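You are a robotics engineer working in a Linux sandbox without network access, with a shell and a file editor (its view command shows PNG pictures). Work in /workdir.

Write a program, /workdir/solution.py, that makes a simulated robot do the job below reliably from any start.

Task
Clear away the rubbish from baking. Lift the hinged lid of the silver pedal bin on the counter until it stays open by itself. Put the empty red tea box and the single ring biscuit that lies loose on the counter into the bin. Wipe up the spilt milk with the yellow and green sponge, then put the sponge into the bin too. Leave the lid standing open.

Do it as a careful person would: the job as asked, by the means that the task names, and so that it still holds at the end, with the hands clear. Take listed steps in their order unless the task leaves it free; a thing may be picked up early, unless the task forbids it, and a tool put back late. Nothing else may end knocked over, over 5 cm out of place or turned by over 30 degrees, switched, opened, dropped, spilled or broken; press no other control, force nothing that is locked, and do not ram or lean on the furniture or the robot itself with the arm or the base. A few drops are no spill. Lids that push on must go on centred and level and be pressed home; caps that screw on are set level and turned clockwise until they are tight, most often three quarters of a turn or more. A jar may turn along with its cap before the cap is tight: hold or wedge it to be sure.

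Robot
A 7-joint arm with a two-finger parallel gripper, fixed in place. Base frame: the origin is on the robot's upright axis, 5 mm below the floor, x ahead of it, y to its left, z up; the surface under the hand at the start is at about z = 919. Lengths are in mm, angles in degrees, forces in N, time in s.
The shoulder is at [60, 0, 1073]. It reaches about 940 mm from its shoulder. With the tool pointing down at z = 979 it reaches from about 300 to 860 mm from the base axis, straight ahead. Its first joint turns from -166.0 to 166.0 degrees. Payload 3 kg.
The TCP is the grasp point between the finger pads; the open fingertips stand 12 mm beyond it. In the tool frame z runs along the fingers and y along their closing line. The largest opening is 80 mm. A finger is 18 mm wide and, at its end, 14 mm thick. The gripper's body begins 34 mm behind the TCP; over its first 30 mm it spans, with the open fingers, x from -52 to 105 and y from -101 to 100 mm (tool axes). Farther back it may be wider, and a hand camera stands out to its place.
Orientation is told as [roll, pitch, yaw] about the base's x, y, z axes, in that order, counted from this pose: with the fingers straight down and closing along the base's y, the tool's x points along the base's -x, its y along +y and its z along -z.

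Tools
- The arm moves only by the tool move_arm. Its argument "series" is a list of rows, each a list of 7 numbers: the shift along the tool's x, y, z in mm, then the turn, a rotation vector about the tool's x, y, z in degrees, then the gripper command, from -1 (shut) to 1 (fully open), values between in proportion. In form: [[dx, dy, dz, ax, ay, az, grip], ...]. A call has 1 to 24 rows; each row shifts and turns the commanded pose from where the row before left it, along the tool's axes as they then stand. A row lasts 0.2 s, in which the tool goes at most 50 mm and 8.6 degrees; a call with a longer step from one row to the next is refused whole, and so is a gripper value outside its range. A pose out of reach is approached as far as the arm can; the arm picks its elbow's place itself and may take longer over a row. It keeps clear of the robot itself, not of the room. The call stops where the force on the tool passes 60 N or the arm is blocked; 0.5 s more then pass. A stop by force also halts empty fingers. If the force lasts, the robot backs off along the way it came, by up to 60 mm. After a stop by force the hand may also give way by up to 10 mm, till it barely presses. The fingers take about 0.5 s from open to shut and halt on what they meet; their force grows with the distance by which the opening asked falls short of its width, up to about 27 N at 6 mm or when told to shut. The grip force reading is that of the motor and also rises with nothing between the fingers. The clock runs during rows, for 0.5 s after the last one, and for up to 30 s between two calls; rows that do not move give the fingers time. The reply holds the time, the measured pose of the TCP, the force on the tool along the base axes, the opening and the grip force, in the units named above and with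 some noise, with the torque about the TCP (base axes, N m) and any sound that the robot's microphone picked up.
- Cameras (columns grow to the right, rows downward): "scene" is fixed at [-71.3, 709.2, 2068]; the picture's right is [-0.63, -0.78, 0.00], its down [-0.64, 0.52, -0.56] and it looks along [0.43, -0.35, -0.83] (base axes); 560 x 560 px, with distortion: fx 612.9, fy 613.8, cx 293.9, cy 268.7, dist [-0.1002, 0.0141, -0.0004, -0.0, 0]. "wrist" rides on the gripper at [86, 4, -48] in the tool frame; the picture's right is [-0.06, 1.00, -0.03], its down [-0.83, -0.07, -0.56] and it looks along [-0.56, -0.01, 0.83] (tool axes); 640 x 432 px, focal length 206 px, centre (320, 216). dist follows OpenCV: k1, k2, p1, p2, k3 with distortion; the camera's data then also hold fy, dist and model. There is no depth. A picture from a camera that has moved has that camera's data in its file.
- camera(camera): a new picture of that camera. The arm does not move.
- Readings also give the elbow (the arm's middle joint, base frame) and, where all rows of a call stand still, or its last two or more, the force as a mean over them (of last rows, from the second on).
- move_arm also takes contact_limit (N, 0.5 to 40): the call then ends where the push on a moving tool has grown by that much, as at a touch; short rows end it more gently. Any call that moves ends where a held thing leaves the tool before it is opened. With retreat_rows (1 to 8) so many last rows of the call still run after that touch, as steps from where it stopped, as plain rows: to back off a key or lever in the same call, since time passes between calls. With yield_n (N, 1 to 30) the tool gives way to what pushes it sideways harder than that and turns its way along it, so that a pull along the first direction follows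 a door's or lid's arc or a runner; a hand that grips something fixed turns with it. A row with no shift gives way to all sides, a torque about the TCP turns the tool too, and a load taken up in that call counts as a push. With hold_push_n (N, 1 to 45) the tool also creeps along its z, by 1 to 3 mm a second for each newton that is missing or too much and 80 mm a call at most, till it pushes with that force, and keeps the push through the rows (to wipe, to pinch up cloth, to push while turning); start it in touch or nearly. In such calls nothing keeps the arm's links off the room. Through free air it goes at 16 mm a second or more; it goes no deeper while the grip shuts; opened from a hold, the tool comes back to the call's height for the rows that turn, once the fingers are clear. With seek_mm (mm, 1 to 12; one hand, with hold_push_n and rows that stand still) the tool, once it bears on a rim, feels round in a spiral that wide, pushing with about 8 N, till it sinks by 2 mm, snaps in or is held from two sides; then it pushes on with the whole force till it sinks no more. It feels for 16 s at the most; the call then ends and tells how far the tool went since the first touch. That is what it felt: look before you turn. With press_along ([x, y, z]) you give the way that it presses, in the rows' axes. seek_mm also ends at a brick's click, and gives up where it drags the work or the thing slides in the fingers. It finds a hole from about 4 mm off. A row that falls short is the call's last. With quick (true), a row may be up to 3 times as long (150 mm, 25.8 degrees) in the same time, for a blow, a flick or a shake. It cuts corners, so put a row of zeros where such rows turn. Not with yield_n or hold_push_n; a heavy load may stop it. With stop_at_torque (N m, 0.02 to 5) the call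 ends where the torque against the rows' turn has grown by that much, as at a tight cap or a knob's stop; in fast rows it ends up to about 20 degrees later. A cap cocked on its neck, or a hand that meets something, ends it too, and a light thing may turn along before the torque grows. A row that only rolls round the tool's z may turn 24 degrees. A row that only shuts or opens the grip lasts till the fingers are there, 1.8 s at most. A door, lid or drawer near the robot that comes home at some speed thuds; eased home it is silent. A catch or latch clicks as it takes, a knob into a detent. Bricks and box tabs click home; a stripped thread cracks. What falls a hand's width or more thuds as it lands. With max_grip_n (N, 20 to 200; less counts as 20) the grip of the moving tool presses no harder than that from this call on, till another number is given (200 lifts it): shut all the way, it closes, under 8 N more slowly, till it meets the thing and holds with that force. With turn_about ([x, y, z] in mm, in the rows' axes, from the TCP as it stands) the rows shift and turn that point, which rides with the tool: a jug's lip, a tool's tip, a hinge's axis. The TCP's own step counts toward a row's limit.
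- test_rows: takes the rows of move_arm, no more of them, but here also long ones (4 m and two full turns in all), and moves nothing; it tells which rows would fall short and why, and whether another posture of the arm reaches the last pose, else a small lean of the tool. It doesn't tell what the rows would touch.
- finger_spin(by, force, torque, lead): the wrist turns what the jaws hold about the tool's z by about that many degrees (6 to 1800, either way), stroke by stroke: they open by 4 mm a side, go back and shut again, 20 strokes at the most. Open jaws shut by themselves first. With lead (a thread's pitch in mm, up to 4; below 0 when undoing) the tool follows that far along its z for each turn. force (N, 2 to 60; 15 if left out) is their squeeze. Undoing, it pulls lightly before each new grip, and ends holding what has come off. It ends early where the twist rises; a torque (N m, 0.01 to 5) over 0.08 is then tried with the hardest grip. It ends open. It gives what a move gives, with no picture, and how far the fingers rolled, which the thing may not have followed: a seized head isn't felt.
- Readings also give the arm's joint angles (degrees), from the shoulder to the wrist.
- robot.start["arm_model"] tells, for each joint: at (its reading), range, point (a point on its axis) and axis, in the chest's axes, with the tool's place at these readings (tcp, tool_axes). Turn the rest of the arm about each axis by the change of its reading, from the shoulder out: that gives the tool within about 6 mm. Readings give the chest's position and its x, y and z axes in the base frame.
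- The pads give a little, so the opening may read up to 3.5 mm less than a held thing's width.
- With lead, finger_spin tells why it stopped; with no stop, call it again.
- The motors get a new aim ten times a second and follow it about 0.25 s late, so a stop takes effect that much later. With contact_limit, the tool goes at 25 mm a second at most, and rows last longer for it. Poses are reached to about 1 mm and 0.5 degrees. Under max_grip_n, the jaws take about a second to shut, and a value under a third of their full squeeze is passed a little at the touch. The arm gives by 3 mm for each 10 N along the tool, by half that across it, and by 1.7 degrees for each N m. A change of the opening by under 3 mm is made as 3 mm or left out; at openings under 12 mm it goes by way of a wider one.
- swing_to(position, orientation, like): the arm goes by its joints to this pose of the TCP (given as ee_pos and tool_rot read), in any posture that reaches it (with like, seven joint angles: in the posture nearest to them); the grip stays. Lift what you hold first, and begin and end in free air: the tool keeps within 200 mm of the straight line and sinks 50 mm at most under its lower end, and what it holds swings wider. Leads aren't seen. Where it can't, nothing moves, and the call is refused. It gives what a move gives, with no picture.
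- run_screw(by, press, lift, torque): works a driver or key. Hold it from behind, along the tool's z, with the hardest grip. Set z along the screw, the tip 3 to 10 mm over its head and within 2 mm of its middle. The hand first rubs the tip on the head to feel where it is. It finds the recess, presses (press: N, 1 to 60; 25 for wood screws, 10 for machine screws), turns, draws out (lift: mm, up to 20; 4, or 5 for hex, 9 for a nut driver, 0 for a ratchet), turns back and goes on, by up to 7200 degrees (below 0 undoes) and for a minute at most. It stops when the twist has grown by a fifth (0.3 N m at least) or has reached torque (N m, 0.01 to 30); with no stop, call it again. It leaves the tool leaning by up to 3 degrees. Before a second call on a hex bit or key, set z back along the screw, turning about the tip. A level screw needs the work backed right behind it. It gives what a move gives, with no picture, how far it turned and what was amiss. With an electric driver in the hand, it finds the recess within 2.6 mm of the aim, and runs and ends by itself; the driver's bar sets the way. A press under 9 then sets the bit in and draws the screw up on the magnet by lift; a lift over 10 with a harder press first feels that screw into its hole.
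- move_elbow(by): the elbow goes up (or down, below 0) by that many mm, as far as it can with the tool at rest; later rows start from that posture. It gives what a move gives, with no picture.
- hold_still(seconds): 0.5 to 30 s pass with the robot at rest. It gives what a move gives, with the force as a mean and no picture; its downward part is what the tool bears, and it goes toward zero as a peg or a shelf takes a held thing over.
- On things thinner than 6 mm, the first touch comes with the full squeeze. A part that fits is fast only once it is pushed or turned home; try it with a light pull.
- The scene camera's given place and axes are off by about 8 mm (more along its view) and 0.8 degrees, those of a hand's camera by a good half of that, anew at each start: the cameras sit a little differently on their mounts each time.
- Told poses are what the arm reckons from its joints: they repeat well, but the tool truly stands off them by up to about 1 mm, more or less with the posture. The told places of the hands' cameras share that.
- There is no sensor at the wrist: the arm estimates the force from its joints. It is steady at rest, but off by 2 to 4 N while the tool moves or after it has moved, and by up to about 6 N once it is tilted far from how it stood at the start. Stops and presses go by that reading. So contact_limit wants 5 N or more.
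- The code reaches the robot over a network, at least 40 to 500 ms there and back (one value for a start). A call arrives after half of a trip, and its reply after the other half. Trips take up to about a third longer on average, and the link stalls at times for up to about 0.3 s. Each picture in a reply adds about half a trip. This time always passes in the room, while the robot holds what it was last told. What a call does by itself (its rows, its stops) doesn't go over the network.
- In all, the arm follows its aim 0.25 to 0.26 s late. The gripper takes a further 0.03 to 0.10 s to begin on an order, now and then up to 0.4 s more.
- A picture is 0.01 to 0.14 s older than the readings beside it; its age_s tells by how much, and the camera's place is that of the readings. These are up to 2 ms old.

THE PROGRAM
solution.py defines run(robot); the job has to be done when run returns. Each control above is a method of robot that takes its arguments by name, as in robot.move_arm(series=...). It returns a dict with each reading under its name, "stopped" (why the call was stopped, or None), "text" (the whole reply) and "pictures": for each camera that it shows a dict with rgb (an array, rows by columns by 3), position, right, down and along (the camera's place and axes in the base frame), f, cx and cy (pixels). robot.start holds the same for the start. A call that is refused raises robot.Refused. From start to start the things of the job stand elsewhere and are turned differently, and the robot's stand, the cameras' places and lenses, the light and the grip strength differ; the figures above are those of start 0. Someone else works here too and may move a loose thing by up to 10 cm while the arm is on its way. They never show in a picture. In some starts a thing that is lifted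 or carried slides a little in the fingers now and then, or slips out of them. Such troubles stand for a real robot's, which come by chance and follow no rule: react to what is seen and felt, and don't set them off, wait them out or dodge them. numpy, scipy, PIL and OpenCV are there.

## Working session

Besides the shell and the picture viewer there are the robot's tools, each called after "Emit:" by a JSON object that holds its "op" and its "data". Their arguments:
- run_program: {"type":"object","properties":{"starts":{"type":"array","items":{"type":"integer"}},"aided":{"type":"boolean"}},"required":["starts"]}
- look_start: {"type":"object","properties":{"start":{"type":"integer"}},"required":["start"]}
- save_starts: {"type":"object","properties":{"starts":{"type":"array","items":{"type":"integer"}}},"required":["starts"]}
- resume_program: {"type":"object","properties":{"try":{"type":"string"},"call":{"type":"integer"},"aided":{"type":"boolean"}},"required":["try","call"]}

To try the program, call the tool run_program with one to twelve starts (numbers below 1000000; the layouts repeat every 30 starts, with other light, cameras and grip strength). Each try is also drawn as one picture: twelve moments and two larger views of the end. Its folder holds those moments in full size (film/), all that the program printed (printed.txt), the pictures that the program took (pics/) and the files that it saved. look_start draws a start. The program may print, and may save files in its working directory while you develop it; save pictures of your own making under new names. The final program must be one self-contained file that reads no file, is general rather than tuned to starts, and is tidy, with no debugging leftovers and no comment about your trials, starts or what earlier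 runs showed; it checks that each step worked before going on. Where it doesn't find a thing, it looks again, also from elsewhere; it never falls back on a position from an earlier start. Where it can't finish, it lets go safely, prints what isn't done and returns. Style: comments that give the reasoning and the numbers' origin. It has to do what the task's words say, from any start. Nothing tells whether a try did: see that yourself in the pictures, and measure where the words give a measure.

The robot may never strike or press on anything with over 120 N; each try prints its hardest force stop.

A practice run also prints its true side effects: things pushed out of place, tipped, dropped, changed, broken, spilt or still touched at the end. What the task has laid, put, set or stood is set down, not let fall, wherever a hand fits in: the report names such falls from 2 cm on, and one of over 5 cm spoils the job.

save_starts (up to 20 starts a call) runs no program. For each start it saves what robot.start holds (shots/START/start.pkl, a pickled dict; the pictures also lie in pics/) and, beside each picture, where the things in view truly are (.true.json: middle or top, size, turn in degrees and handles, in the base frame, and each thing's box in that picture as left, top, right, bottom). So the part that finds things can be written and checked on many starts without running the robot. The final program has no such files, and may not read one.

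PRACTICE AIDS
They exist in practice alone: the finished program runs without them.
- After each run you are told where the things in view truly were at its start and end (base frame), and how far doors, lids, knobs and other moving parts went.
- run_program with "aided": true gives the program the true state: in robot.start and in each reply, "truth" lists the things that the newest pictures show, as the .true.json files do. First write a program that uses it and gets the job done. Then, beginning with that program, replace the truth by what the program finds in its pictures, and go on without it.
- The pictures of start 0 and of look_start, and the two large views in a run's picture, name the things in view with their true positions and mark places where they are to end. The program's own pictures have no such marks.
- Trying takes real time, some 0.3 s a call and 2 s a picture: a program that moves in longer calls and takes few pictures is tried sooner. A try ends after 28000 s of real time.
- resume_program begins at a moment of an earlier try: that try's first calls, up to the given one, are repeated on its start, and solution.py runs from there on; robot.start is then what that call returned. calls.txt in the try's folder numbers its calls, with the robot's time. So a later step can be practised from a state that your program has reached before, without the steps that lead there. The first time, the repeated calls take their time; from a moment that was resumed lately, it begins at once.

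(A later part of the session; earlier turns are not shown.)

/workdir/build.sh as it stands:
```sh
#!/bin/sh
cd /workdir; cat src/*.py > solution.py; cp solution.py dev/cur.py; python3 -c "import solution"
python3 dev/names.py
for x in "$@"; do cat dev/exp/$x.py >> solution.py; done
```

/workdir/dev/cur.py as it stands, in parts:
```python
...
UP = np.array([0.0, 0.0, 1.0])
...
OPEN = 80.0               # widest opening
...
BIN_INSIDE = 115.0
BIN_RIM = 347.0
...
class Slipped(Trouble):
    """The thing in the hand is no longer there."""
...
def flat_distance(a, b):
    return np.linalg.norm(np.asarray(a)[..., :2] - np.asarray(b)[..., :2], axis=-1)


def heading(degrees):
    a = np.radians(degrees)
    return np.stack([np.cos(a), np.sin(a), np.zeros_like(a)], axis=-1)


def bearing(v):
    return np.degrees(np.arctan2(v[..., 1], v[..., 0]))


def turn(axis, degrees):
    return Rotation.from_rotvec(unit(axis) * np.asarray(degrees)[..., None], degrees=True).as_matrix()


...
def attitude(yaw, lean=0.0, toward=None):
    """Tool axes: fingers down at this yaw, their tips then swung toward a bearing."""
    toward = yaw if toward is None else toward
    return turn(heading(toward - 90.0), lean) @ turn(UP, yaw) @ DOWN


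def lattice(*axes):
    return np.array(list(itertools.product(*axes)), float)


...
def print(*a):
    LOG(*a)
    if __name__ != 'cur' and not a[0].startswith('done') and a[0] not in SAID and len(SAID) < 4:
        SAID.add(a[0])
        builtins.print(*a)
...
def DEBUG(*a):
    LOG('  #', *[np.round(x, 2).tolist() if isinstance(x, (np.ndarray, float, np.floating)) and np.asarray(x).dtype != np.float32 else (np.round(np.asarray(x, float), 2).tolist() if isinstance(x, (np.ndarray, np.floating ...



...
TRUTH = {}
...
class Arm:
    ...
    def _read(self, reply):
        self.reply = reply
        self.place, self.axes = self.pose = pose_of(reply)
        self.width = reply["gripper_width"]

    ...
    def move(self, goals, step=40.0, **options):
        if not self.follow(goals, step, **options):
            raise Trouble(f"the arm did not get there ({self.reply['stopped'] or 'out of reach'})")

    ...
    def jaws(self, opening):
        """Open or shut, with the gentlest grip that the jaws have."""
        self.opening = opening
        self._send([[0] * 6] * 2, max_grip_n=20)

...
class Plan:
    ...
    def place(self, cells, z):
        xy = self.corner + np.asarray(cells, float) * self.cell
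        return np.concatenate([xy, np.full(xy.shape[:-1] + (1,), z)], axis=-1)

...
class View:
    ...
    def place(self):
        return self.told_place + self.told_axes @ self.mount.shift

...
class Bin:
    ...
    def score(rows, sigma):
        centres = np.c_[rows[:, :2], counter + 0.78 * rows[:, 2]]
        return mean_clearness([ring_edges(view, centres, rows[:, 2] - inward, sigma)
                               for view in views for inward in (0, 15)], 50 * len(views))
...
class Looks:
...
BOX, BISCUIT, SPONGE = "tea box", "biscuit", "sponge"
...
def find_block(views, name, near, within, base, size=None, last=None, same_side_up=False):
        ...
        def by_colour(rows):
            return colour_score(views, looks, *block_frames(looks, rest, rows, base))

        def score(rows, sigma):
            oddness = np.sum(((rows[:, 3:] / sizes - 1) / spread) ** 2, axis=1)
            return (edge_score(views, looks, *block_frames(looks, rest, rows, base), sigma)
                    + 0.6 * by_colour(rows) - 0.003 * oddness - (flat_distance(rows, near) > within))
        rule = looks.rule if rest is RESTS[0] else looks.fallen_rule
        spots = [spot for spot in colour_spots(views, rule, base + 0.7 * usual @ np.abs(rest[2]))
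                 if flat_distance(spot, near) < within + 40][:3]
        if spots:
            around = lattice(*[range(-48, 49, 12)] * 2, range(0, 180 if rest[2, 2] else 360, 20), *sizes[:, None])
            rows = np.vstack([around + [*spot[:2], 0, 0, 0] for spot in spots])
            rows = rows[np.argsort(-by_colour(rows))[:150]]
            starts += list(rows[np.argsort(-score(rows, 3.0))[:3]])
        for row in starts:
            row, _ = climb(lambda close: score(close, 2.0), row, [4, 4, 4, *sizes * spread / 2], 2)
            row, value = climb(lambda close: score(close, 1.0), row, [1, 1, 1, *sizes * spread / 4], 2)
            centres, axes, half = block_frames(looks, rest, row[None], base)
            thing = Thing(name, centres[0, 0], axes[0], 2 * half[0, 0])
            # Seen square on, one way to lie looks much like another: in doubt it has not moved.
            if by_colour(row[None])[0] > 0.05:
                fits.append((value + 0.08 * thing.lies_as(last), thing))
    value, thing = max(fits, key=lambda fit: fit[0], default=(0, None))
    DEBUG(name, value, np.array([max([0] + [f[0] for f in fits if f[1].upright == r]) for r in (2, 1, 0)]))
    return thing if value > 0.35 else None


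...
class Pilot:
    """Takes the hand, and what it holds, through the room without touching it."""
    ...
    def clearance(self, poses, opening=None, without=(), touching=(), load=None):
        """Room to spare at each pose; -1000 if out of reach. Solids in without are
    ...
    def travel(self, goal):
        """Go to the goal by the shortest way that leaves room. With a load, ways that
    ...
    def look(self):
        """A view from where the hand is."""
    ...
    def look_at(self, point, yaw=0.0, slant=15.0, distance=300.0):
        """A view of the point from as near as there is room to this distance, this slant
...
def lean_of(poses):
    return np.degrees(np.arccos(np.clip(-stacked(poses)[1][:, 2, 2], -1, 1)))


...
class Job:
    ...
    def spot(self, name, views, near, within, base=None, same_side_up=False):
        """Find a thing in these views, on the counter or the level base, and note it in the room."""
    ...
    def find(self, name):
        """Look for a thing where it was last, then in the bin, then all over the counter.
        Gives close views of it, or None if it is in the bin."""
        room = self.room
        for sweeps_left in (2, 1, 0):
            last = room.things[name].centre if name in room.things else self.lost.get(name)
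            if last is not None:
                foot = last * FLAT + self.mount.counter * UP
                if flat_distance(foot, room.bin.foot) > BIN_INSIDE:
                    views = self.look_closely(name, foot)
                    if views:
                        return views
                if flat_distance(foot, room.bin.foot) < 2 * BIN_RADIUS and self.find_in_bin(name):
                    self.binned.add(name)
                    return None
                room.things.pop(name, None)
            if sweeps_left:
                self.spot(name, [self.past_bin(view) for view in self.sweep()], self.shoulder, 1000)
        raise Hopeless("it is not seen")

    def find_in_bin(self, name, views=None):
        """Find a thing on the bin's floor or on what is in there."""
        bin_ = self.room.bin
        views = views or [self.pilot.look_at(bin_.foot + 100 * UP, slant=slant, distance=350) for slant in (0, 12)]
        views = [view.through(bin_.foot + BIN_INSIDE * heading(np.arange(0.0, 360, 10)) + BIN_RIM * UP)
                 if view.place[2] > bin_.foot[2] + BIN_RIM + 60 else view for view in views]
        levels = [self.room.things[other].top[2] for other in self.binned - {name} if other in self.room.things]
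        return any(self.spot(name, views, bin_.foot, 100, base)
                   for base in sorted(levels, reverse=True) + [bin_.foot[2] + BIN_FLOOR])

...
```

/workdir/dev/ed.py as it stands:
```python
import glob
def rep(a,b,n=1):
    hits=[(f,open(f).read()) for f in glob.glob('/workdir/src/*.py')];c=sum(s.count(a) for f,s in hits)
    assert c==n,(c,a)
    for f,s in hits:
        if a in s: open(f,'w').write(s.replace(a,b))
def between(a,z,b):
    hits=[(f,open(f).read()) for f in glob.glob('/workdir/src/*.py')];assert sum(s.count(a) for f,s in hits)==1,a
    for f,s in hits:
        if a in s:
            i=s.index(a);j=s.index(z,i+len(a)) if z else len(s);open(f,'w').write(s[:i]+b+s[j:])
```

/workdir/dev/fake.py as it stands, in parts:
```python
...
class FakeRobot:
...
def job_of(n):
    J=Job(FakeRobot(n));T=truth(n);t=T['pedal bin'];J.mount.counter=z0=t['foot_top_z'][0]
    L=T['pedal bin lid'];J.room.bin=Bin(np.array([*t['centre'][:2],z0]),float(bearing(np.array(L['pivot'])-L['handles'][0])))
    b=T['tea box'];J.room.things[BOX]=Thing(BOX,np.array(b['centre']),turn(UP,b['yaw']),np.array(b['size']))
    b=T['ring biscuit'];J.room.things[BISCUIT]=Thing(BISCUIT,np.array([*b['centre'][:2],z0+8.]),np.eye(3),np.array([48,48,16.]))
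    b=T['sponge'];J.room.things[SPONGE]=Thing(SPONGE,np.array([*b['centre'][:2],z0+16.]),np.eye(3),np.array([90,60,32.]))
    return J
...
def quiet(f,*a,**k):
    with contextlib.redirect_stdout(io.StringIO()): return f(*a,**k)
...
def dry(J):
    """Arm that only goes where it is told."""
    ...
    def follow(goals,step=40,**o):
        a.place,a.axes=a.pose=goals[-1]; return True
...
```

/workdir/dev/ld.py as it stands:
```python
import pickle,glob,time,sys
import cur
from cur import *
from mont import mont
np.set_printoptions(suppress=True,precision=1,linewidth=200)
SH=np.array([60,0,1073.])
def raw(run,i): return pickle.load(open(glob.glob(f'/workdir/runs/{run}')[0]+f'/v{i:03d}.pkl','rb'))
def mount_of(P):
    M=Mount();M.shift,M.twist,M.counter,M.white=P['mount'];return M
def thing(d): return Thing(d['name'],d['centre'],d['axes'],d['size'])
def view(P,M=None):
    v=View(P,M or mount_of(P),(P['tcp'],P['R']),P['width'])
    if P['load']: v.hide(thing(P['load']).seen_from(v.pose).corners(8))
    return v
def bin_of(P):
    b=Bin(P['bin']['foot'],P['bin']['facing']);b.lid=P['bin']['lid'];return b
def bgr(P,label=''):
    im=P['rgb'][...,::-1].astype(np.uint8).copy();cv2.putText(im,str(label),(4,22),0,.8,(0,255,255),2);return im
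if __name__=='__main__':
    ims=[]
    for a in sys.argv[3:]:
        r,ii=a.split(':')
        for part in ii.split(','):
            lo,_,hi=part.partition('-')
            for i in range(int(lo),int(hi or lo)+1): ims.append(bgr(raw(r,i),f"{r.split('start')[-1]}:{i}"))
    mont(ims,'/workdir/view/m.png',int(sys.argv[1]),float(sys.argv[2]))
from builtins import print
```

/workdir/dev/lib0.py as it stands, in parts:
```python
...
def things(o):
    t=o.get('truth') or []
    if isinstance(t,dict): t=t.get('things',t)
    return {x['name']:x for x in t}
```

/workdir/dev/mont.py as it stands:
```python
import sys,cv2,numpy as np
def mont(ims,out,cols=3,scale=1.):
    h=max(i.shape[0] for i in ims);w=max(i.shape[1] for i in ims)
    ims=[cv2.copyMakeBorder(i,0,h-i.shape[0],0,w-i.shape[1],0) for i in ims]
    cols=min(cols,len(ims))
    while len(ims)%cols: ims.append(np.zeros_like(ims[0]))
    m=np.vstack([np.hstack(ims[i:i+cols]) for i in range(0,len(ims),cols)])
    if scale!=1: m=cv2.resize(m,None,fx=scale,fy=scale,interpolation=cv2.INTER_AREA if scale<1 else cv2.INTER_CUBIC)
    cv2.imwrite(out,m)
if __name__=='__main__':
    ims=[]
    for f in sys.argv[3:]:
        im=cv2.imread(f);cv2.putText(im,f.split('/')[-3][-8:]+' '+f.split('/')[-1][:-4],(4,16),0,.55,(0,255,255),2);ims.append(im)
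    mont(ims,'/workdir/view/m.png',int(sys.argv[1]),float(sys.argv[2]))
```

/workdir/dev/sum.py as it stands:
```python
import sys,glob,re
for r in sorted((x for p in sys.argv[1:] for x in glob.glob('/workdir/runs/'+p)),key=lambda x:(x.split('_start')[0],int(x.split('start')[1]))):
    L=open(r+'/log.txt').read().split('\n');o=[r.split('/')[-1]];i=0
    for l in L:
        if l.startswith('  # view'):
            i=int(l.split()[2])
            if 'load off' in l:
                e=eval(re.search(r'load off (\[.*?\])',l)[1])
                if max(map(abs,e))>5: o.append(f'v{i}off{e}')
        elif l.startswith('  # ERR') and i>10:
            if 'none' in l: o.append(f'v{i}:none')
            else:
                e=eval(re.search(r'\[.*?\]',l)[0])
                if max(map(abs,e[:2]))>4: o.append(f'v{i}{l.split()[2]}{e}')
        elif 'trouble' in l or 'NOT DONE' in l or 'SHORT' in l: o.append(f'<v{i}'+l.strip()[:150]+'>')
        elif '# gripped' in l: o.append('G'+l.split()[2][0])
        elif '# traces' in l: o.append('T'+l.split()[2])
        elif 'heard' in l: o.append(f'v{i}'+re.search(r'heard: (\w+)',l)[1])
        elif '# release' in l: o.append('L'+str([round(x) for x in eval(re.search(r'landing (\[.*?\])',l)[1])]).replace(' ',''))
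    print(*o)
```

View /workdir/view/m.png

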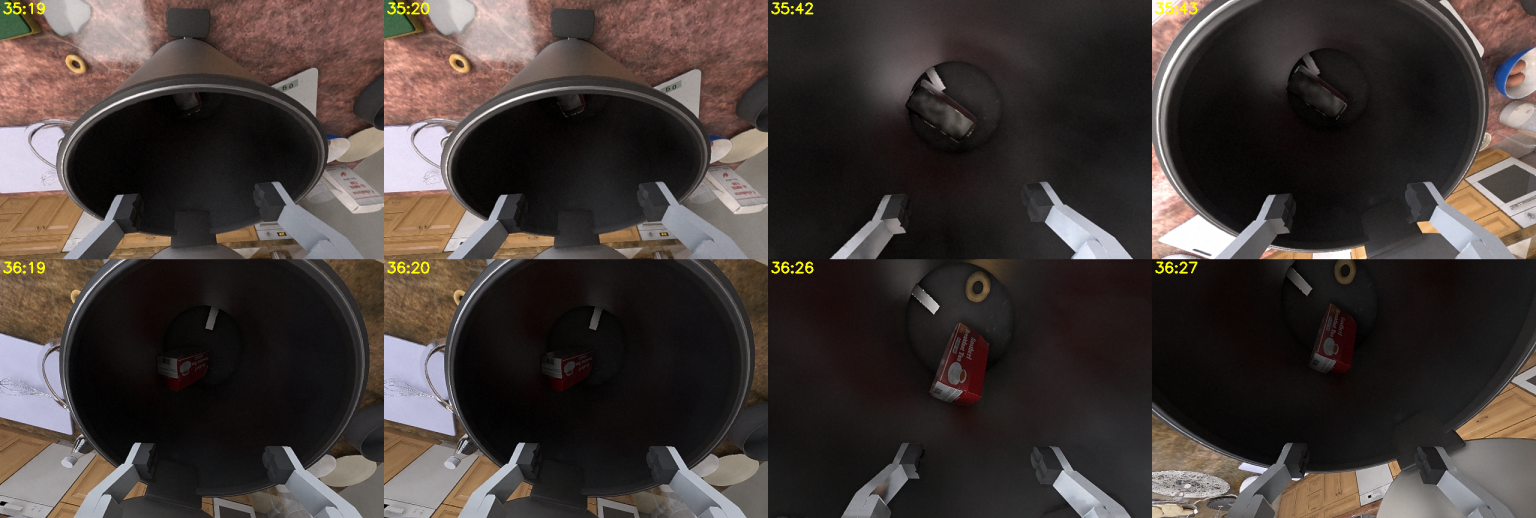

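```bash
cd /workdir/dev && python3 - <<'EOF'
from ed import *
rep('''    def find_in_bin(self, name, views=None):
        """Find a thing on the bin's floor or on what is in there."""
        bin_ = self.room.bin
        views = views or [self.pilot.look_at(bin_.foot + 100 * UP, slant=slant, distance=350) for slant in (0, 12)]
''','''    def look_into_bin(self):
        """Two views from just over the bin's mouth."""
        foot, views = self.room.bin.foot, []
        azimuth = bearing(foot - self.shoulder)
        for yaw in (-35, 35):
            poses = [(foot + (BIN_RIM + over) * UP, attitude(azimuth + yaw, lean, azimuth))
                     for lean, over in lattice((0, 10, 20), (45, 70))]
            self.pilot.travel(poses[np.argmax(np.minimum(self.pilot.clearance(poses), 25))])
            views.append(self.pilot.look())
        return views

    def find_in_bin(self, name, views):
        """Find a thing on the bin's floor or on what is in there."""
        bin_ = self.room.bin
''')
rep('''and self.find_in_bin(name):''','''and self.find_in_bin(name, self.look_into_bin()):''')
rep('''                 if flat_distance(spot, near) < within + 40][:3]
        if spots:
            around = lattice(*[range(-48, 49, 12)] * 2, range(0, 180 if rest[2, 2] else 360, 20), *sizes[:, None])
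            rows = np.vstack([around + [*spot[:2], 0, 0, 0] for spot in spots])
            rows = rows[np.argsort(-by_colour(rows))[:150]]
            starts += list(rows[np.argsort(-score(rows, 3.0))[:3]])
''','''                 if flat_distance(spot, near) < within + 40][:3]
        around = lattice(*[range(-48, 49, 12)] * 2, range(0, 180 if rest[2, 2] else 360, 20), *sizes[:, None])
        rows = np.vstack([around + [*spot[:2], 0, 0, 0] for spot in spots or [near]])
        rows = rows[np.argsort(-by_colour(rows))[:150]]
        starts += list(rows[np.argsort(-score(rows, 3.0))[:3]])
''')
EOF
cd ..; ./build.sh; cd dev; cat > t30.py <<'EOF'
from fake import *
for r,ids in (('038_start35',(42,43)),('038_start36',(19,20)),('038_start36',(26,27)),('037_start31',(56,57))):
    J,P=quiet(job_at,r,13);cur.TRUTH.update(raw(r,ids[0])['truth']);J.room.things.pop(BOX)
    print(r,J.find_in_bin(BOX,[view(raw(r,i),J.mount) for i in ids]))
    print(r,J.find_in_bin(SPONGE,[view(raw(r,i),J.mount) for i in ids]))
for n in range(30):
    J=job_of(n);dry(J);J.room.bin.lid=90.;J.pilot.look=lambda:(lean_of([J.arm.pose]).round(),round(J.arm.place[2]-J.mount.counter),J.pilot.clearance([J.arm.pose]).round())
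    J.arm.follow([(J.shoulder+420*heading(bearing(J.room.bin.foot)-50)+100*UP,attitude(bearing(J.room.bin.foot)-50))])
    try: o=J.look_into_bin();print(n,[(int(a[0]),b,int(c[0])) for a,b,c in o],end=';')
    except Trouble as e: print(n,e)
EOF
python3 t30.py
```

```text
  # tea box 0.26 [0.26, 0.0, 0.0]
  # ERR tea box none; true [478.0, 448.0, 977.0]
038_start35 False
  # sponge 0 [0, 0, 0]
  # ERR sponge none; true [644.0, 86.0, 932.0]
038_start35 False
  # tea box 0.42 [0.35, 0.42, 0.25]
  # ERR tea box [25.11, 12.58, -45.25] [0.14, 0.01, 3.72] 1 90
038_start36 True
  # sponge 0 [0, 0, 0]
  # ERR sponge none; true [401.0, -429.0, 939.0]
038_start36 False
  # tea box 0.48 [0.43, 0.48, 0.28]
  # ERR tea box [29.27, -9.8, -45.68] [-1.69, -0.85, 2.56] 1 90
038_start36 True
  # sponge 0 [0, 0, 0]
  # ERR sponge none; true [401.0, -429.0, 939.0]
038_start36 False
  # tea box 0.1 [0.1, 0.0, 0.0]
  # ERR tea box none; true [153.0, 290.0, 34.0]
037_start31 False
  # sponge 0 [0, 0, 0]
  # ERR sponge none; true [563.0, -296.0, 929.0]
037_start31 False
0 [(0, 392, 49), (0, 392, 49)];1 [(0, 392, 43), (0, 392, 56)];2 [(0, 392, 64), (0, 392, 36)];3 [(0, 392, 66), (10, 392, 35)];4 [(0, 392, 47), (0, 392, 51)];5 [(0, 392, 55), (0, 392, 44)];6 [(0, 392, 45), (0, 392, 53)];7 [(20, 392, 57), (20, 392, 49)];8 [(10, 392, 67), (10, 392, 44)];9 [(0, 392, 40), (0, 392, 59)];10 [(10, 392, 51), (10, 392, 67)];11 [(0, 392, 52), (0, 392, 46)];12 [(0, 392, 67), (0, 392, 29)];13 [(0, 392, 67), (0, 392, 35)];14 [(0, 392, 48), (0, 392, 50)];15 [(0, 392, 66), (10, 392, 35)];16 [(0, 392, 45), (0, 392, 52)];17 [(0, 392, 40), (0, 392, 59)];18 [(10, 392, 67), (10, 392, 42)];19 [(0, 392, 42), (0, 392, 57)];20 [(0, 392, 68), (0, 392, 32)];21 [(0, 392, 53), (0, 392, 45)];22 [(0, 392, 57), (0, 392, 41)];23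 [(0, 392, 50), (0, 392, 48)];24 [(0, 392, 50), (0, 392, 47)];25 [(0, 392, 30), (0, 392, 67)];26 [(0, 392, 57), (0, 392, 42)];27 [(10, 392, 67), (10, 392, 47)];28 [(0, 392, 65), (0, 392, 36)];29 [(20, 392, 54), (20, 392, 37)];
```

```bash
cd /workdir/dev && python3 - <<'EOF'
from ed import *
rep('''    return thing if value > 0.35 else None''','''    # In as small a patch as the bin's dark floor, there is little to mistake for it.
    return thing if value > (0.35 if within > BIN_INSIDE else 0.2) else None''')
EOF
cd ..; cat > dev/exp/drop.py <<'EOF'


# dev only: the jaws are opened once for each named thing while it is carried
import random, os
_R = random.Random(os.urandom(8))
_LEFT = {BOX: 1, BISCUIT: _R.random() < 0.5, SPONGE: 1}
_travel = Pilot.travel
def travel(self, goal):
    load, arm = self.load, self.arm
    if load is not None and _LEFT.get(load.name):
        _LEFT[load.name] -= 1
        if load.name == SPONGE:
            arm.move([(arm.place + _R.uniform(120, 200) * UP, turn(heading(_R.uniform(0, 360)), 28) @ arm.axes)])
            DEBUG('INJECT drop sponge', arm.place - self.mount.counter * UP)
            arm.jaws(OPEN)
            raise Slipped('injected drop')
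        send = arm._send
        def cut(rows, **o):
            arm._send = send
            k = _R.randint(1, max(min(len(rows) - 2, 8), 1))
            arm._read(arm.robot.move_arm(series=[[*map(float, r), -1.0 if i < k else 1.0] for i, r in enumerate(rows[:k + 2])]))
            DEBUG('INJECT drop', load.name, k, arm.place - self.mount.counter * UP, lean_of([arm.pose]))
            raise Slipped('injected drop')
        arm._send = cut
    return _travel(self, goal)
Pilot.travel = travel
EOF
./build.sh drop
```

```text
(no output)
```

Emit:
{"op": "run_program", "data": {"starts": [39,40,41,42,43,45], "aided": true}}

```text
start 39: the program ran to its end; ended at 1029 s after 457 calls; force stops 0; side effects: none; picture: runs/039_start39/film.png
truly, at the start (base frame, mm): pedal bin lid middle [413.0, 518.0, 1276.0], turned to -0.0 degrees (shut 0.0, open 94.0); ring biscuit middle [607.0, 305.0, 919.0], turned -68.0 degrees; pedal bin middle [413.0, 519.0, 1085.0], turned -25.0 degrees; tea box middle [697.0, 88.0, 953.0], turned -41.0 degrees; sponge middle [418.0, 166.0, 929.0]
truly, at the end (base frame, mm): pedal bin lid middle [473.0, 645.0, 1388.0], turned to 90.2 degrees (shut 0.0, open 94.0); ring biscuit middle [409.0, 526.0, 1091.0], turned 17.0 degrees; pedal bin middle [413.0, 519.0, 1085.0], turned -25.0 degrees; tea box middle [413.0, 519.0, 1011.0], turned -66.0 degrees; sponge middle [690.0, 240.0, 961.0]
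truly, parts that move: pedal bin lid turns from 0 (shut) to 94 (open) degrees: -0 at the start, -0 to 90.2 on the way, 90.2 at the end; pedal turns from 0 (shut) to 6 (open) degrees: -0 at the start, -0 to -0 on the way, -0 at the end; spice drawer slides from 0 (shut) to 380 (open) mm: 0 at the start, 0 to 0 on the way, 0 at the end
  trouble: injected drop
  trouble: it does not come to lie so that it can be taken
NOT DONE: wipe up the milk: it does not come to lie so that it can be taken
NOT DONE: put the sponge into the bin: it does not come to lie so that it can be taken

start 40: the program ran to its end; ended at 640 s after 282 calls; force stops 0; side effects: sponge was dropped, not set down; sponge was let fall 13 cm into its place; picture: runs/039_start40/film.png
truly, at the start (base frame, mm): pedal bin lid middle [173.0, 674.0, 1273.0], turned to -0.0 degrees (shut 0.0, open 94.0); ring biscuit middle [380.0, 369.0, 917.0], turned -64.0 degrees; pedal bin middle [173.0, 675.0, 1083.0], turned 1.0 degrees; tea box middle [772.0, 450.0, 948.0], turned 65.0 degrees; sponge middle [608.0, 558.0, 926.0]
truly, at the end (base frame, mm): pedal bin lid middle [170.0, 814.0, 1385.0], turned to 90.0 degrees (shut 0.0, open 94.0); ring biscuit middle [167.0, 659.0, 1079.0], turned 173.0 degrees; pedal bin middle [173.0, 675.0, 1083.0], turned 1.0 degrees; tea box middle [162.0, 665.0, 1003.0], turned -65.0 degrees; sponge middle [596.0, 480.0, 958.0]
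truly, parts that move: pedal bin lid turns from 0 (shut) to 94 (open) degrees: -0 at the start, -0 to 90 on the way, 90 at the end; pedal turns from 0 (shut) to 6 (open) degrees: -0 at the start, -0 to -0 on the way, -0 at the end; kitchen scale tare button slides from 0 (shut) to 2 (open) mm: -0 at the start, -0 to -0 on the way, -0 at the end; spice drawer slides from 0 (shut) to 380 (open) mm: 0 at the start, 0 to 0 on the way, 0 at the end
  trouble: injected drop
  trouble: it does not come to lie so that it can be taken
NOT DONE: wipe up the milk: it does not come to lie so that it can be taken
NOT DONE: put the sponge into the bin: it does not come to lie so that it can be taken

start 41: the program ran to its end; ended at 1301 s after 527 calls; force stops 0; side effects: none; picture: runs/039_start41/film.png
truly, at the start (base frame, mm): pedal bin lid middle [375.0, 509.0, 1284.0], turned to -0.0 degrees (shut 0.0, open 94.0); ring biscuit middle [291.0, 298.0, 927.0], turned -10.0 degrees; pedal bin middle [375.0, 510.0, 1093.0], turned -35.0 degrees; tea box middle [706.0, -11.0, 960.0], turned -20.0 degrees; sponge middle [566.0, 274.0, 937.0]
truly, at the end (base frame, mm): pedal bin lid middle [454.0, 624.0, 1396.0], turned to 89.6 degrees (shut 0.0, open 94.0); ring biscuit middle [367.0, 528.0, 1092.0], turned 47.0 degrees; pedal bin middle [375.0, 510.0, 1093.0], turned -35.0 degrees; sponge middle [687.0, 121.0, 968.0]
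truly, parts that move: pedal bin lid turns from 0 (shut) to 94 (open) degrees: -0 at the start, -0 to 89.6 on the way, 89.6 at the end; pedal turns from 0 (shut) to 6 (open) degrees: -0 at the start, -0 to -0 on the way, -0 at the end; spice drawer slides from 0 (shut) to 380 (open) mm: 0 at the start, 0 to 0 on the way, 0 at the end; kitchen scale tare button slides from 0 (shut) to 2 (open) mm: -0 at the start, -0 to -0 on the way, -0 at the end
  trouble: injected drop
  trouble: it does not come to lie so that it can be taken
NOT DONE: wipe up the milk: it does not come to lie so that it can be taken
NOT DONE: put the sponge into the bin: it does not come to lie so that it can be taken

start 42: the program ran to its end; ended at 474 s after 179 calls; force stops 0; side effects: none; picture: runs/039_start42/film.png
truly, at the start (base frame, mm): pedal bin lid middle [75.0, 639.0, 1273.0], turned to -0.0 degrees (shut 0.0, open 94.0); ring biscuit middle [121.0, 445.0, 916.0], turned -105.0 degrees; pedal bin middle [76.0, 640.0, 1082.0], turned -24.0 degrees; tea box middle [714.0, 426.0, 950.0], turned 20.0 degrees; sponge middle [555.0, 454.0, 926.0]
truly, at the end (base frame, mm): pedal bin lid middle [132.0, 768.0, 1385.0], turned to 90.6 degrees (shut 0.0, open 94.0); pedal bin middle [76.0, 640.0, 1082.0], turned -24.0 degrees; sponge middle [66.0, 641.0, 1102.0]
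truly, parts that move: pedal bin lid turns from 0 (shut) to 94 (open) degrees: -0 at the start, -0 to 90.6 on the way, 90.6 at the end; pedal turns from 0 (shut) to 6 (open) degrees: -0 at the start, -0 to -0 on the way, -0 at the end; spice drawer slides from 0 (shut) to 380 (open) mm: 0 at the start, 0 to 0 on the way, 0 at the end; kitchen scale tare button slides from 0 (shut) to 2 (open) mm: -0 at the start, -0 to -0 on the way, -0 at the end; napkin drawer slides from 0 (shut) to 380 (open) mm: 0 at the start, 0 to 0 on the way, 0 at the end
  trouble: injected drop

start 43: the program ran to its end; ended at 943 s after 438 calls; force stops 0; side effects: none; picture: runs/039_start43/film.png
truly, at the start (base frame, mm): pedal bin lid middle [453.0, 468.0, 1270.0], turned to -0.0 degrees (shut 0.0, open 94.0); ring biscuit middle [457.0, 229.0, 913.0], turned -139.0 degrees; pedal bin middle [454.0, 468.0, 1079.0], turned -55.0 degrees; tea box middle [681.0, 124.0, 946.0], turned 21.0 degrees; sponge middle [742.0, -15.0, 923.0]
truly, at the end (base frame, mm): pedal bin lid middle [568.0, 549.0, 1382.0], turned to 90.1 degrees (shut 0.0, open 94.0); ring biscuit middle [459.0, 478.0, 1074.0], turned -6.0 degrees; pedal bin middle [454.0, 469.0, 1079.0], turned -55.0 degrees; tea box middle [461.0, 466.0, 999.0], turned -25.0 degrees; sponge middle [693.0, 92.0, 954.0]
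truly, parts that move: pedal bin lid turns from 0 (shut) to 94 (open) degrees: -0 at the start, -0 to 90.1 on the way, 90.1 at the end; pedal turns from 0 (shut) to 6 (open) degrees: -0 at the start, -0 to -0 on the way, -0 at the end
  trouble: injected drop
  trouble: it does not come to lie so that it can be taken
NOT DONE: wipe up the milk: it does not come to lie so that it can be taken
NOT DONE: put the sponge into the bin: it does not come to lie so that it can be taken

start 45: the program ran to its end; ended at 751 s after 341 calls; force stops 0; side effects: sponge was dropped, not set down; sponge was laid on the spill, not wiped over it; sponge was let fall 12 cm into its place; picture: runs/039_start45/film.png
truly, at the start (base frame, mm): pedal bin lid middle [289.0, 603.0, 1272.0], turned to -0.0 degrees (shut 0.0, open 94.0); ring biscuit middle [467.0, 380.0, 916.0], turned -147.0 degrees; pedal bin middle [290.0, 604.0, 1081.0], turned -52.0 degrees; tea box middle [515.0, 261.0, 947.0], turned 172.0 degrees; sponge middle [555.0, 105.0, 925.0]
truly, at the end (base frame, mm): pedal bin lid middle [401.0, 689.0, 1384.0], turned to 90.4 degrees (shut 0.0, open 94.0); ring biscuit middle [489.0, 389.0, 916.0], turned -151.0 degrees; pedal bin middle [290.0, 604.0, 1081.0], turned -52.0 degrees; tea box middle [434.0, 384.0, 955.0], turned 125.0 degrees
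truly, parts that move: pedal bin lid turns from 0 (shut) to 94 (open) degrees: -0 at the start, -0 to 90.4 on the way, 90.4 at the end; pedal turns from 0 (shut) to 6 (open) degrees: -0 at the start, -0 to -0 on the way, -0 at the end; spice drawer slides from 0 (shut) to 380 (open) mm: 0 at the start, 0 to 0 on the way, 0 at the end; kitchen scale tare button slides from 0 (shut) to 2 (open) mm: -0 at the start, -0 to -0 on the way, -0 at the end
  trouble: injected drop
  trouble: the fingers did not close round it
  trouble: it does not come to lie so that it can be taken
NOT DONE: put the tea box into the bin: it does not come to lie so that it can be taken
```

```bash
cd /workdir; python3 dev/sum.py '039*' | sed 's/trouble: it does not come to lie so that it can be taken/LIE/g; s/<v[0-9]*NOT DONE[^>]*>//g; s/trouble: injected drop/DROP/g' | cut -c1-700; grep -A32 "INJECT drop sponge" runs/039_start39/log.txt | grep -v ERR | cut -c1-140
```

```text
039_start39 Gt Gt L[0,0,24] <v17DROP> v20tea[12.12, -4.84, -8.37] v21tea[12.12, -5.34, -8.65] v22tea[7.62, -2.34, -7.49] v23tea[8.65, -0.89, -7.57] Gt Gt L[0,0,24] Gb L[-2,9,176] Gs v46thud <v46DROP> Gs Gs Gs Gs Gs Gs Gs Gs Gs Gs <v77LIE>  Gs v81sponge[4.86, 0.21, -0.19] Gs Gs Gs Gs Gs Gs Gs Gs Gs <v108LIE> 
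039_start40 v14tea[-1.23, 4.42, -1.93] Gt Gt L[0,0,24] <v17DROP> Gt L[0,0,24] Gb L[-6,-18,165] <v27DROP> Gb L[-6,-18,165] Gs Gs v40thud <v40DROP> Gs Gs v51:none v53:none v55:none v57:none v59:none v61:none v63:none <v63LIE>  v65:none v67:none v69:none v71:none v73:none v75:none v77:none v79:none v81:none v83:none <v83LIE> 
039_start41 Gt Gt L[0,0,24] <v19DROP> v20:none v22tea[1.55, -4.64, 4.2] Gt Gt L[0,0,24] Gb L[-8,18,165] <v36DROP> v37:none v38:none v40:none v40:none v46biscuit[1.0, -5.1, 0.07] v47:none v48:none v50:none v50:none v56:none v57:none v59:none v60:none v62:none v62:none Gb L[-8,18,165] Gs v77thud <v77DROP> Gs Gs v86off[-4.6, -0.5, -5.6] Gs Gs Gs Gs v98off[1.8, -0.0, -6.2] Gs Gs Gs <v107LIE>  Gs Gs Gs Gs Gs Gs Gs v128off[-0.7, -0.3, -5.4] Gs Gs v134off[1.1, -0.2, -6.0] Gs <v137LIE> 
039_start42 Gt Gt L[0,0,24] <v17DROP> Gt Gt L[0,0,24] Gb L[-10,6,165] Gs <v37DROP> Gs T0.0 L[-11,2,181]
039_start43 Gt Gt L[0,0,24] <v19DROP> v20tea[2.04, 5.26, -1.4] Gt Gt L[0,0,24] Gb L[7,8,164] <v34DROP> v35biscuit[15.45, 8.84, 2.15] v36biscuit[15.45, 8.84, 2.15] v37biscuit[14.45, 8.84, 2.07] v37biscuit[14.45, 8.84, 2.15] Gb L[7,8,164] Gs v44thud <v44DROP> Gs Gs Gs Gs Gs Gs Gs Gs Gs <v74LIE>  Gs Gs Gs Gs Gs Gs Gs Gs Gs Gs v104off[-1.2, 1.0, -5.4] <v104LIE> 
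039_start45 Gt Gt L[0,0,24] <v17DROP> v18tea[-7.8, -2.13, -8.26] v19tea[-8.0, -2.73, -8.26] v20tea[-22.0, 5.27, -7.81] v21tea[-7.0, -4.23, -8.3] v22tea[-7.53, -4.49, -8.19] v23tea[-4.53, -0.49, -8.45] v23tea[-7.53, -1.49, -8.22] Gt <v23trouble: the fingers did not close round it> v24tea[-4.9, -6.23, -8.26] v25tea[-8.18, -7.05, -8.34] v26tea[-14.89, -3.07, -8.07] v27tea[-3.39, -13.07, -8.19] v28tea[-7.89, -4.07, -8.26] v29tea[-15.03, -4.74, -8.49] v30tea[-3.03, -12.74, -8.22] v31tea[-6.53, -4.74, -8.15] v32tea[-15.69, -4.29, -8.07] v33:none v34tea[-6.69, -5.79, -7.92] v35tea[-15.45, -3.16, -8.26] v36tea[-1.95, -12.66, -7.88] v37tea[-7.45, -5.66, -8.22] v38tea[-15.12, -3.41, -8.22] v39tea[-5.1
  # INJECT drop sponge [417.4, 168.2, 190.35]
  ! 433.1 [417.5, 168.3, 1103.6] 80.0 ['heard: thud']
  trouble: injected drop
  # view 47 438.3 [12.9, -27.0, 9.0, 125.0, 4.1, 84.4, -4.9]
  # sponge 0.77 [0.77, 0.32, 0.43]
  # view 48 441.1 [24.1, -46.2, 0.3, 148.7, 8.3, 68.1, -41.1]
  # sponge 0.81 [0.81, 0.31, 0.42]
  # plan 284.27 [24.0, 66.0] [629.0, 93.85, 962.59] hover 6.0 20.72 0
  # view 49 444.6 [34.7, -36.6, -11.6, 168.3, 20.6, 34.5, -66.8]
  # sponge 0.92 [0.92, 0.0, 0.0]
  # sponge 0.81 [0.81, 0.0, 0.0]
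  # gripped sponge 28.8 12.8 62.65 [0.2, 0.17, -0.45]
  ! 461.8 [629.7, 94.2, 960.4] 24.3 ['stopped in row 7: the force on the tool changed by as much as was asked; the commanded pose now lies o
  # down [-0.11, 0.21, -1.59]
  # view 50 461.8 [33.5, 22.4, -7.8, 116.0, -66.2, 74.9, -43.4] load off [1.1, 0.5, 1.0] None 24.3 17.5
  # view 51 471.6 [19.7, 6.4, -12.0, 90.2, 1.3, 86.5, -1.5]
  # sponge 0.67 [0.33, 0.51, 0.67]
  # plan 206.51 [12.0, 12.0] [690.45, 239.02, 988.07] hover 6.0 34.49 0
  # view 52 477.1 [10.3, 8.2, -7.1, 109.1, 13.6, 66.6, -112.1]
  # sponge 0.98 [0.0, 0.0, 0.98]
  # sponge 0.78 [0.0, 0.0, 0.78]
  # gripped sponge 26.9 14.0 62.65 [-0.04, -0.04, -0.41]
  ! 493.9 [689.1, 239.7, 983.9] 23.4 ['stopped in row 9: the force on the tool changed by as much as was asked; the commanded pose now lies 
  # down [-0.31, 0.22, -4.6]
  # view 53 493.9 [20.3, 26.7, -2.6, 94.6, 15.2, 60.1, -100.0] load off [0.1, -0.0, -2.9] None 23.4 17.9
  # view 54 500.6 [29.7, 29.3, -14.5, 57.6, 6.9, 96.7, -3.3]
```

```bash
cd /workdir/dev; grep -A12 "view 50 " ../runs/039_start40/log.txt | grep -v ERR | cut -c1-140; grep "gripped" ../runs/039_start45/log.txt | head -4; sed -n '/view 37 /,/view 51 /p' ../runs/039_start41/log.txt | grep "ring\|ERR\|drag\|plan" | cut -c1-120; python3 ld.py 4 0.6 039_start40:50-51 039_start45:18-20 039_start45:23 039_start39:20-21 039_start41:37-38 039_start41:20-21
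```

```text
  # view 50 483.3 [65.8, 15.5, -28.7, 83.3, 8.0, 74.2, -4.6]
  # sponge 0.55 [0.31, 0.37, 0.55]
  # plan 219.77 [0.0, 0.0] [690.0, 450.0, 981.38] hover 6.0 84.59 0
  # view 51 489.1 [58.1, 35.0, -23.3, 73.1, 13.8, 74.6, 30.3]
  # sponge 0.24 [0.0, 0.0, 0.24]
  # view 52 492.5 [58.3, 14.0, -19.3, 84.4, 4.8, 73.3, -3.0]
  # sponge 0.55 [0.31, 0.37, 0.55]
  # plan 219.91 [0.0, 0.0] [690.0, 450.0, 981.11] hover 6.0 84.07 0
  # view 53 498.1 [56.2, 34.5, -20.4, 73.3, 12.1, 74.3, 31.4]
  # sponge 0.23 [0.0, 0.0, 0.23]
  # gripped tea box 69.7 20.4 69.07 [0.24, -0.23, 0.01]
  # gripped tea box 69.7 21.8 70.55 [-0.14, 0.41, -0.46]
  # gripped tea box 0.0 15.2 70.55 [0.42, -0.13, -0.64]
  # gripped sponge 23.0 19.1 61.12 [-0.57, -0.33, 0.3]
  # ring [396.51, 255.8, 25.25] [0.3, 0.25, 0.28, 0.31]
  # ERR biscuit none; true [376.0, 353.0, 927.0]
  # ring [624.51, 201.3, 26.0] [0.25, 0.21, 0.24, 0.22]
  # ERR biscuit none; true [376.0, 353.0, 927.0]
  # ring [320.5, 427.4, 24.25] [0.08, -0.03, -0.11, -0.14]
  # ERR biscuit none; true [376.0, 353.0, 927.0]
  # ring [294.0, 465.9, 25.0] [-0.13, -0.22, -0.24, -0.33]
  # ERR biscuit none; true [376.0, 353.0, 927.0]
  # ring [377.0, 347.9, 22.0] [1.23, 0.23, 0.26, 0.17]
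  # ERR biscuit [1.0, -5.1, 0.07] [-11.0, -11.0, -1.04] 2 0
  # ring [190.0, 391.4, 24.5] [0.23, 0.28, 0.16, 0.29]
  # ERR biscuit none; true [376.0, 353.0, 927.0]
  # ring [465.0, 324.4, 23.75] [0.2, 0.2, 0.17, 0.16]
  # ERR biscuit none; true [376.0, 353.0, 927.0]
  # ring [325.0, 428.9, 26.0] [0.06, -0.1, -0.08, -0.16]
  # ERR biscuit none; true [376.0, 353.0, 927.0]
  # ring [370.5, 417.4, 25.75] [-0.17, -0.19, -0.24, -0.36]
  # ERR biscuit none; true [376.0, 353.0, 927.0]
```

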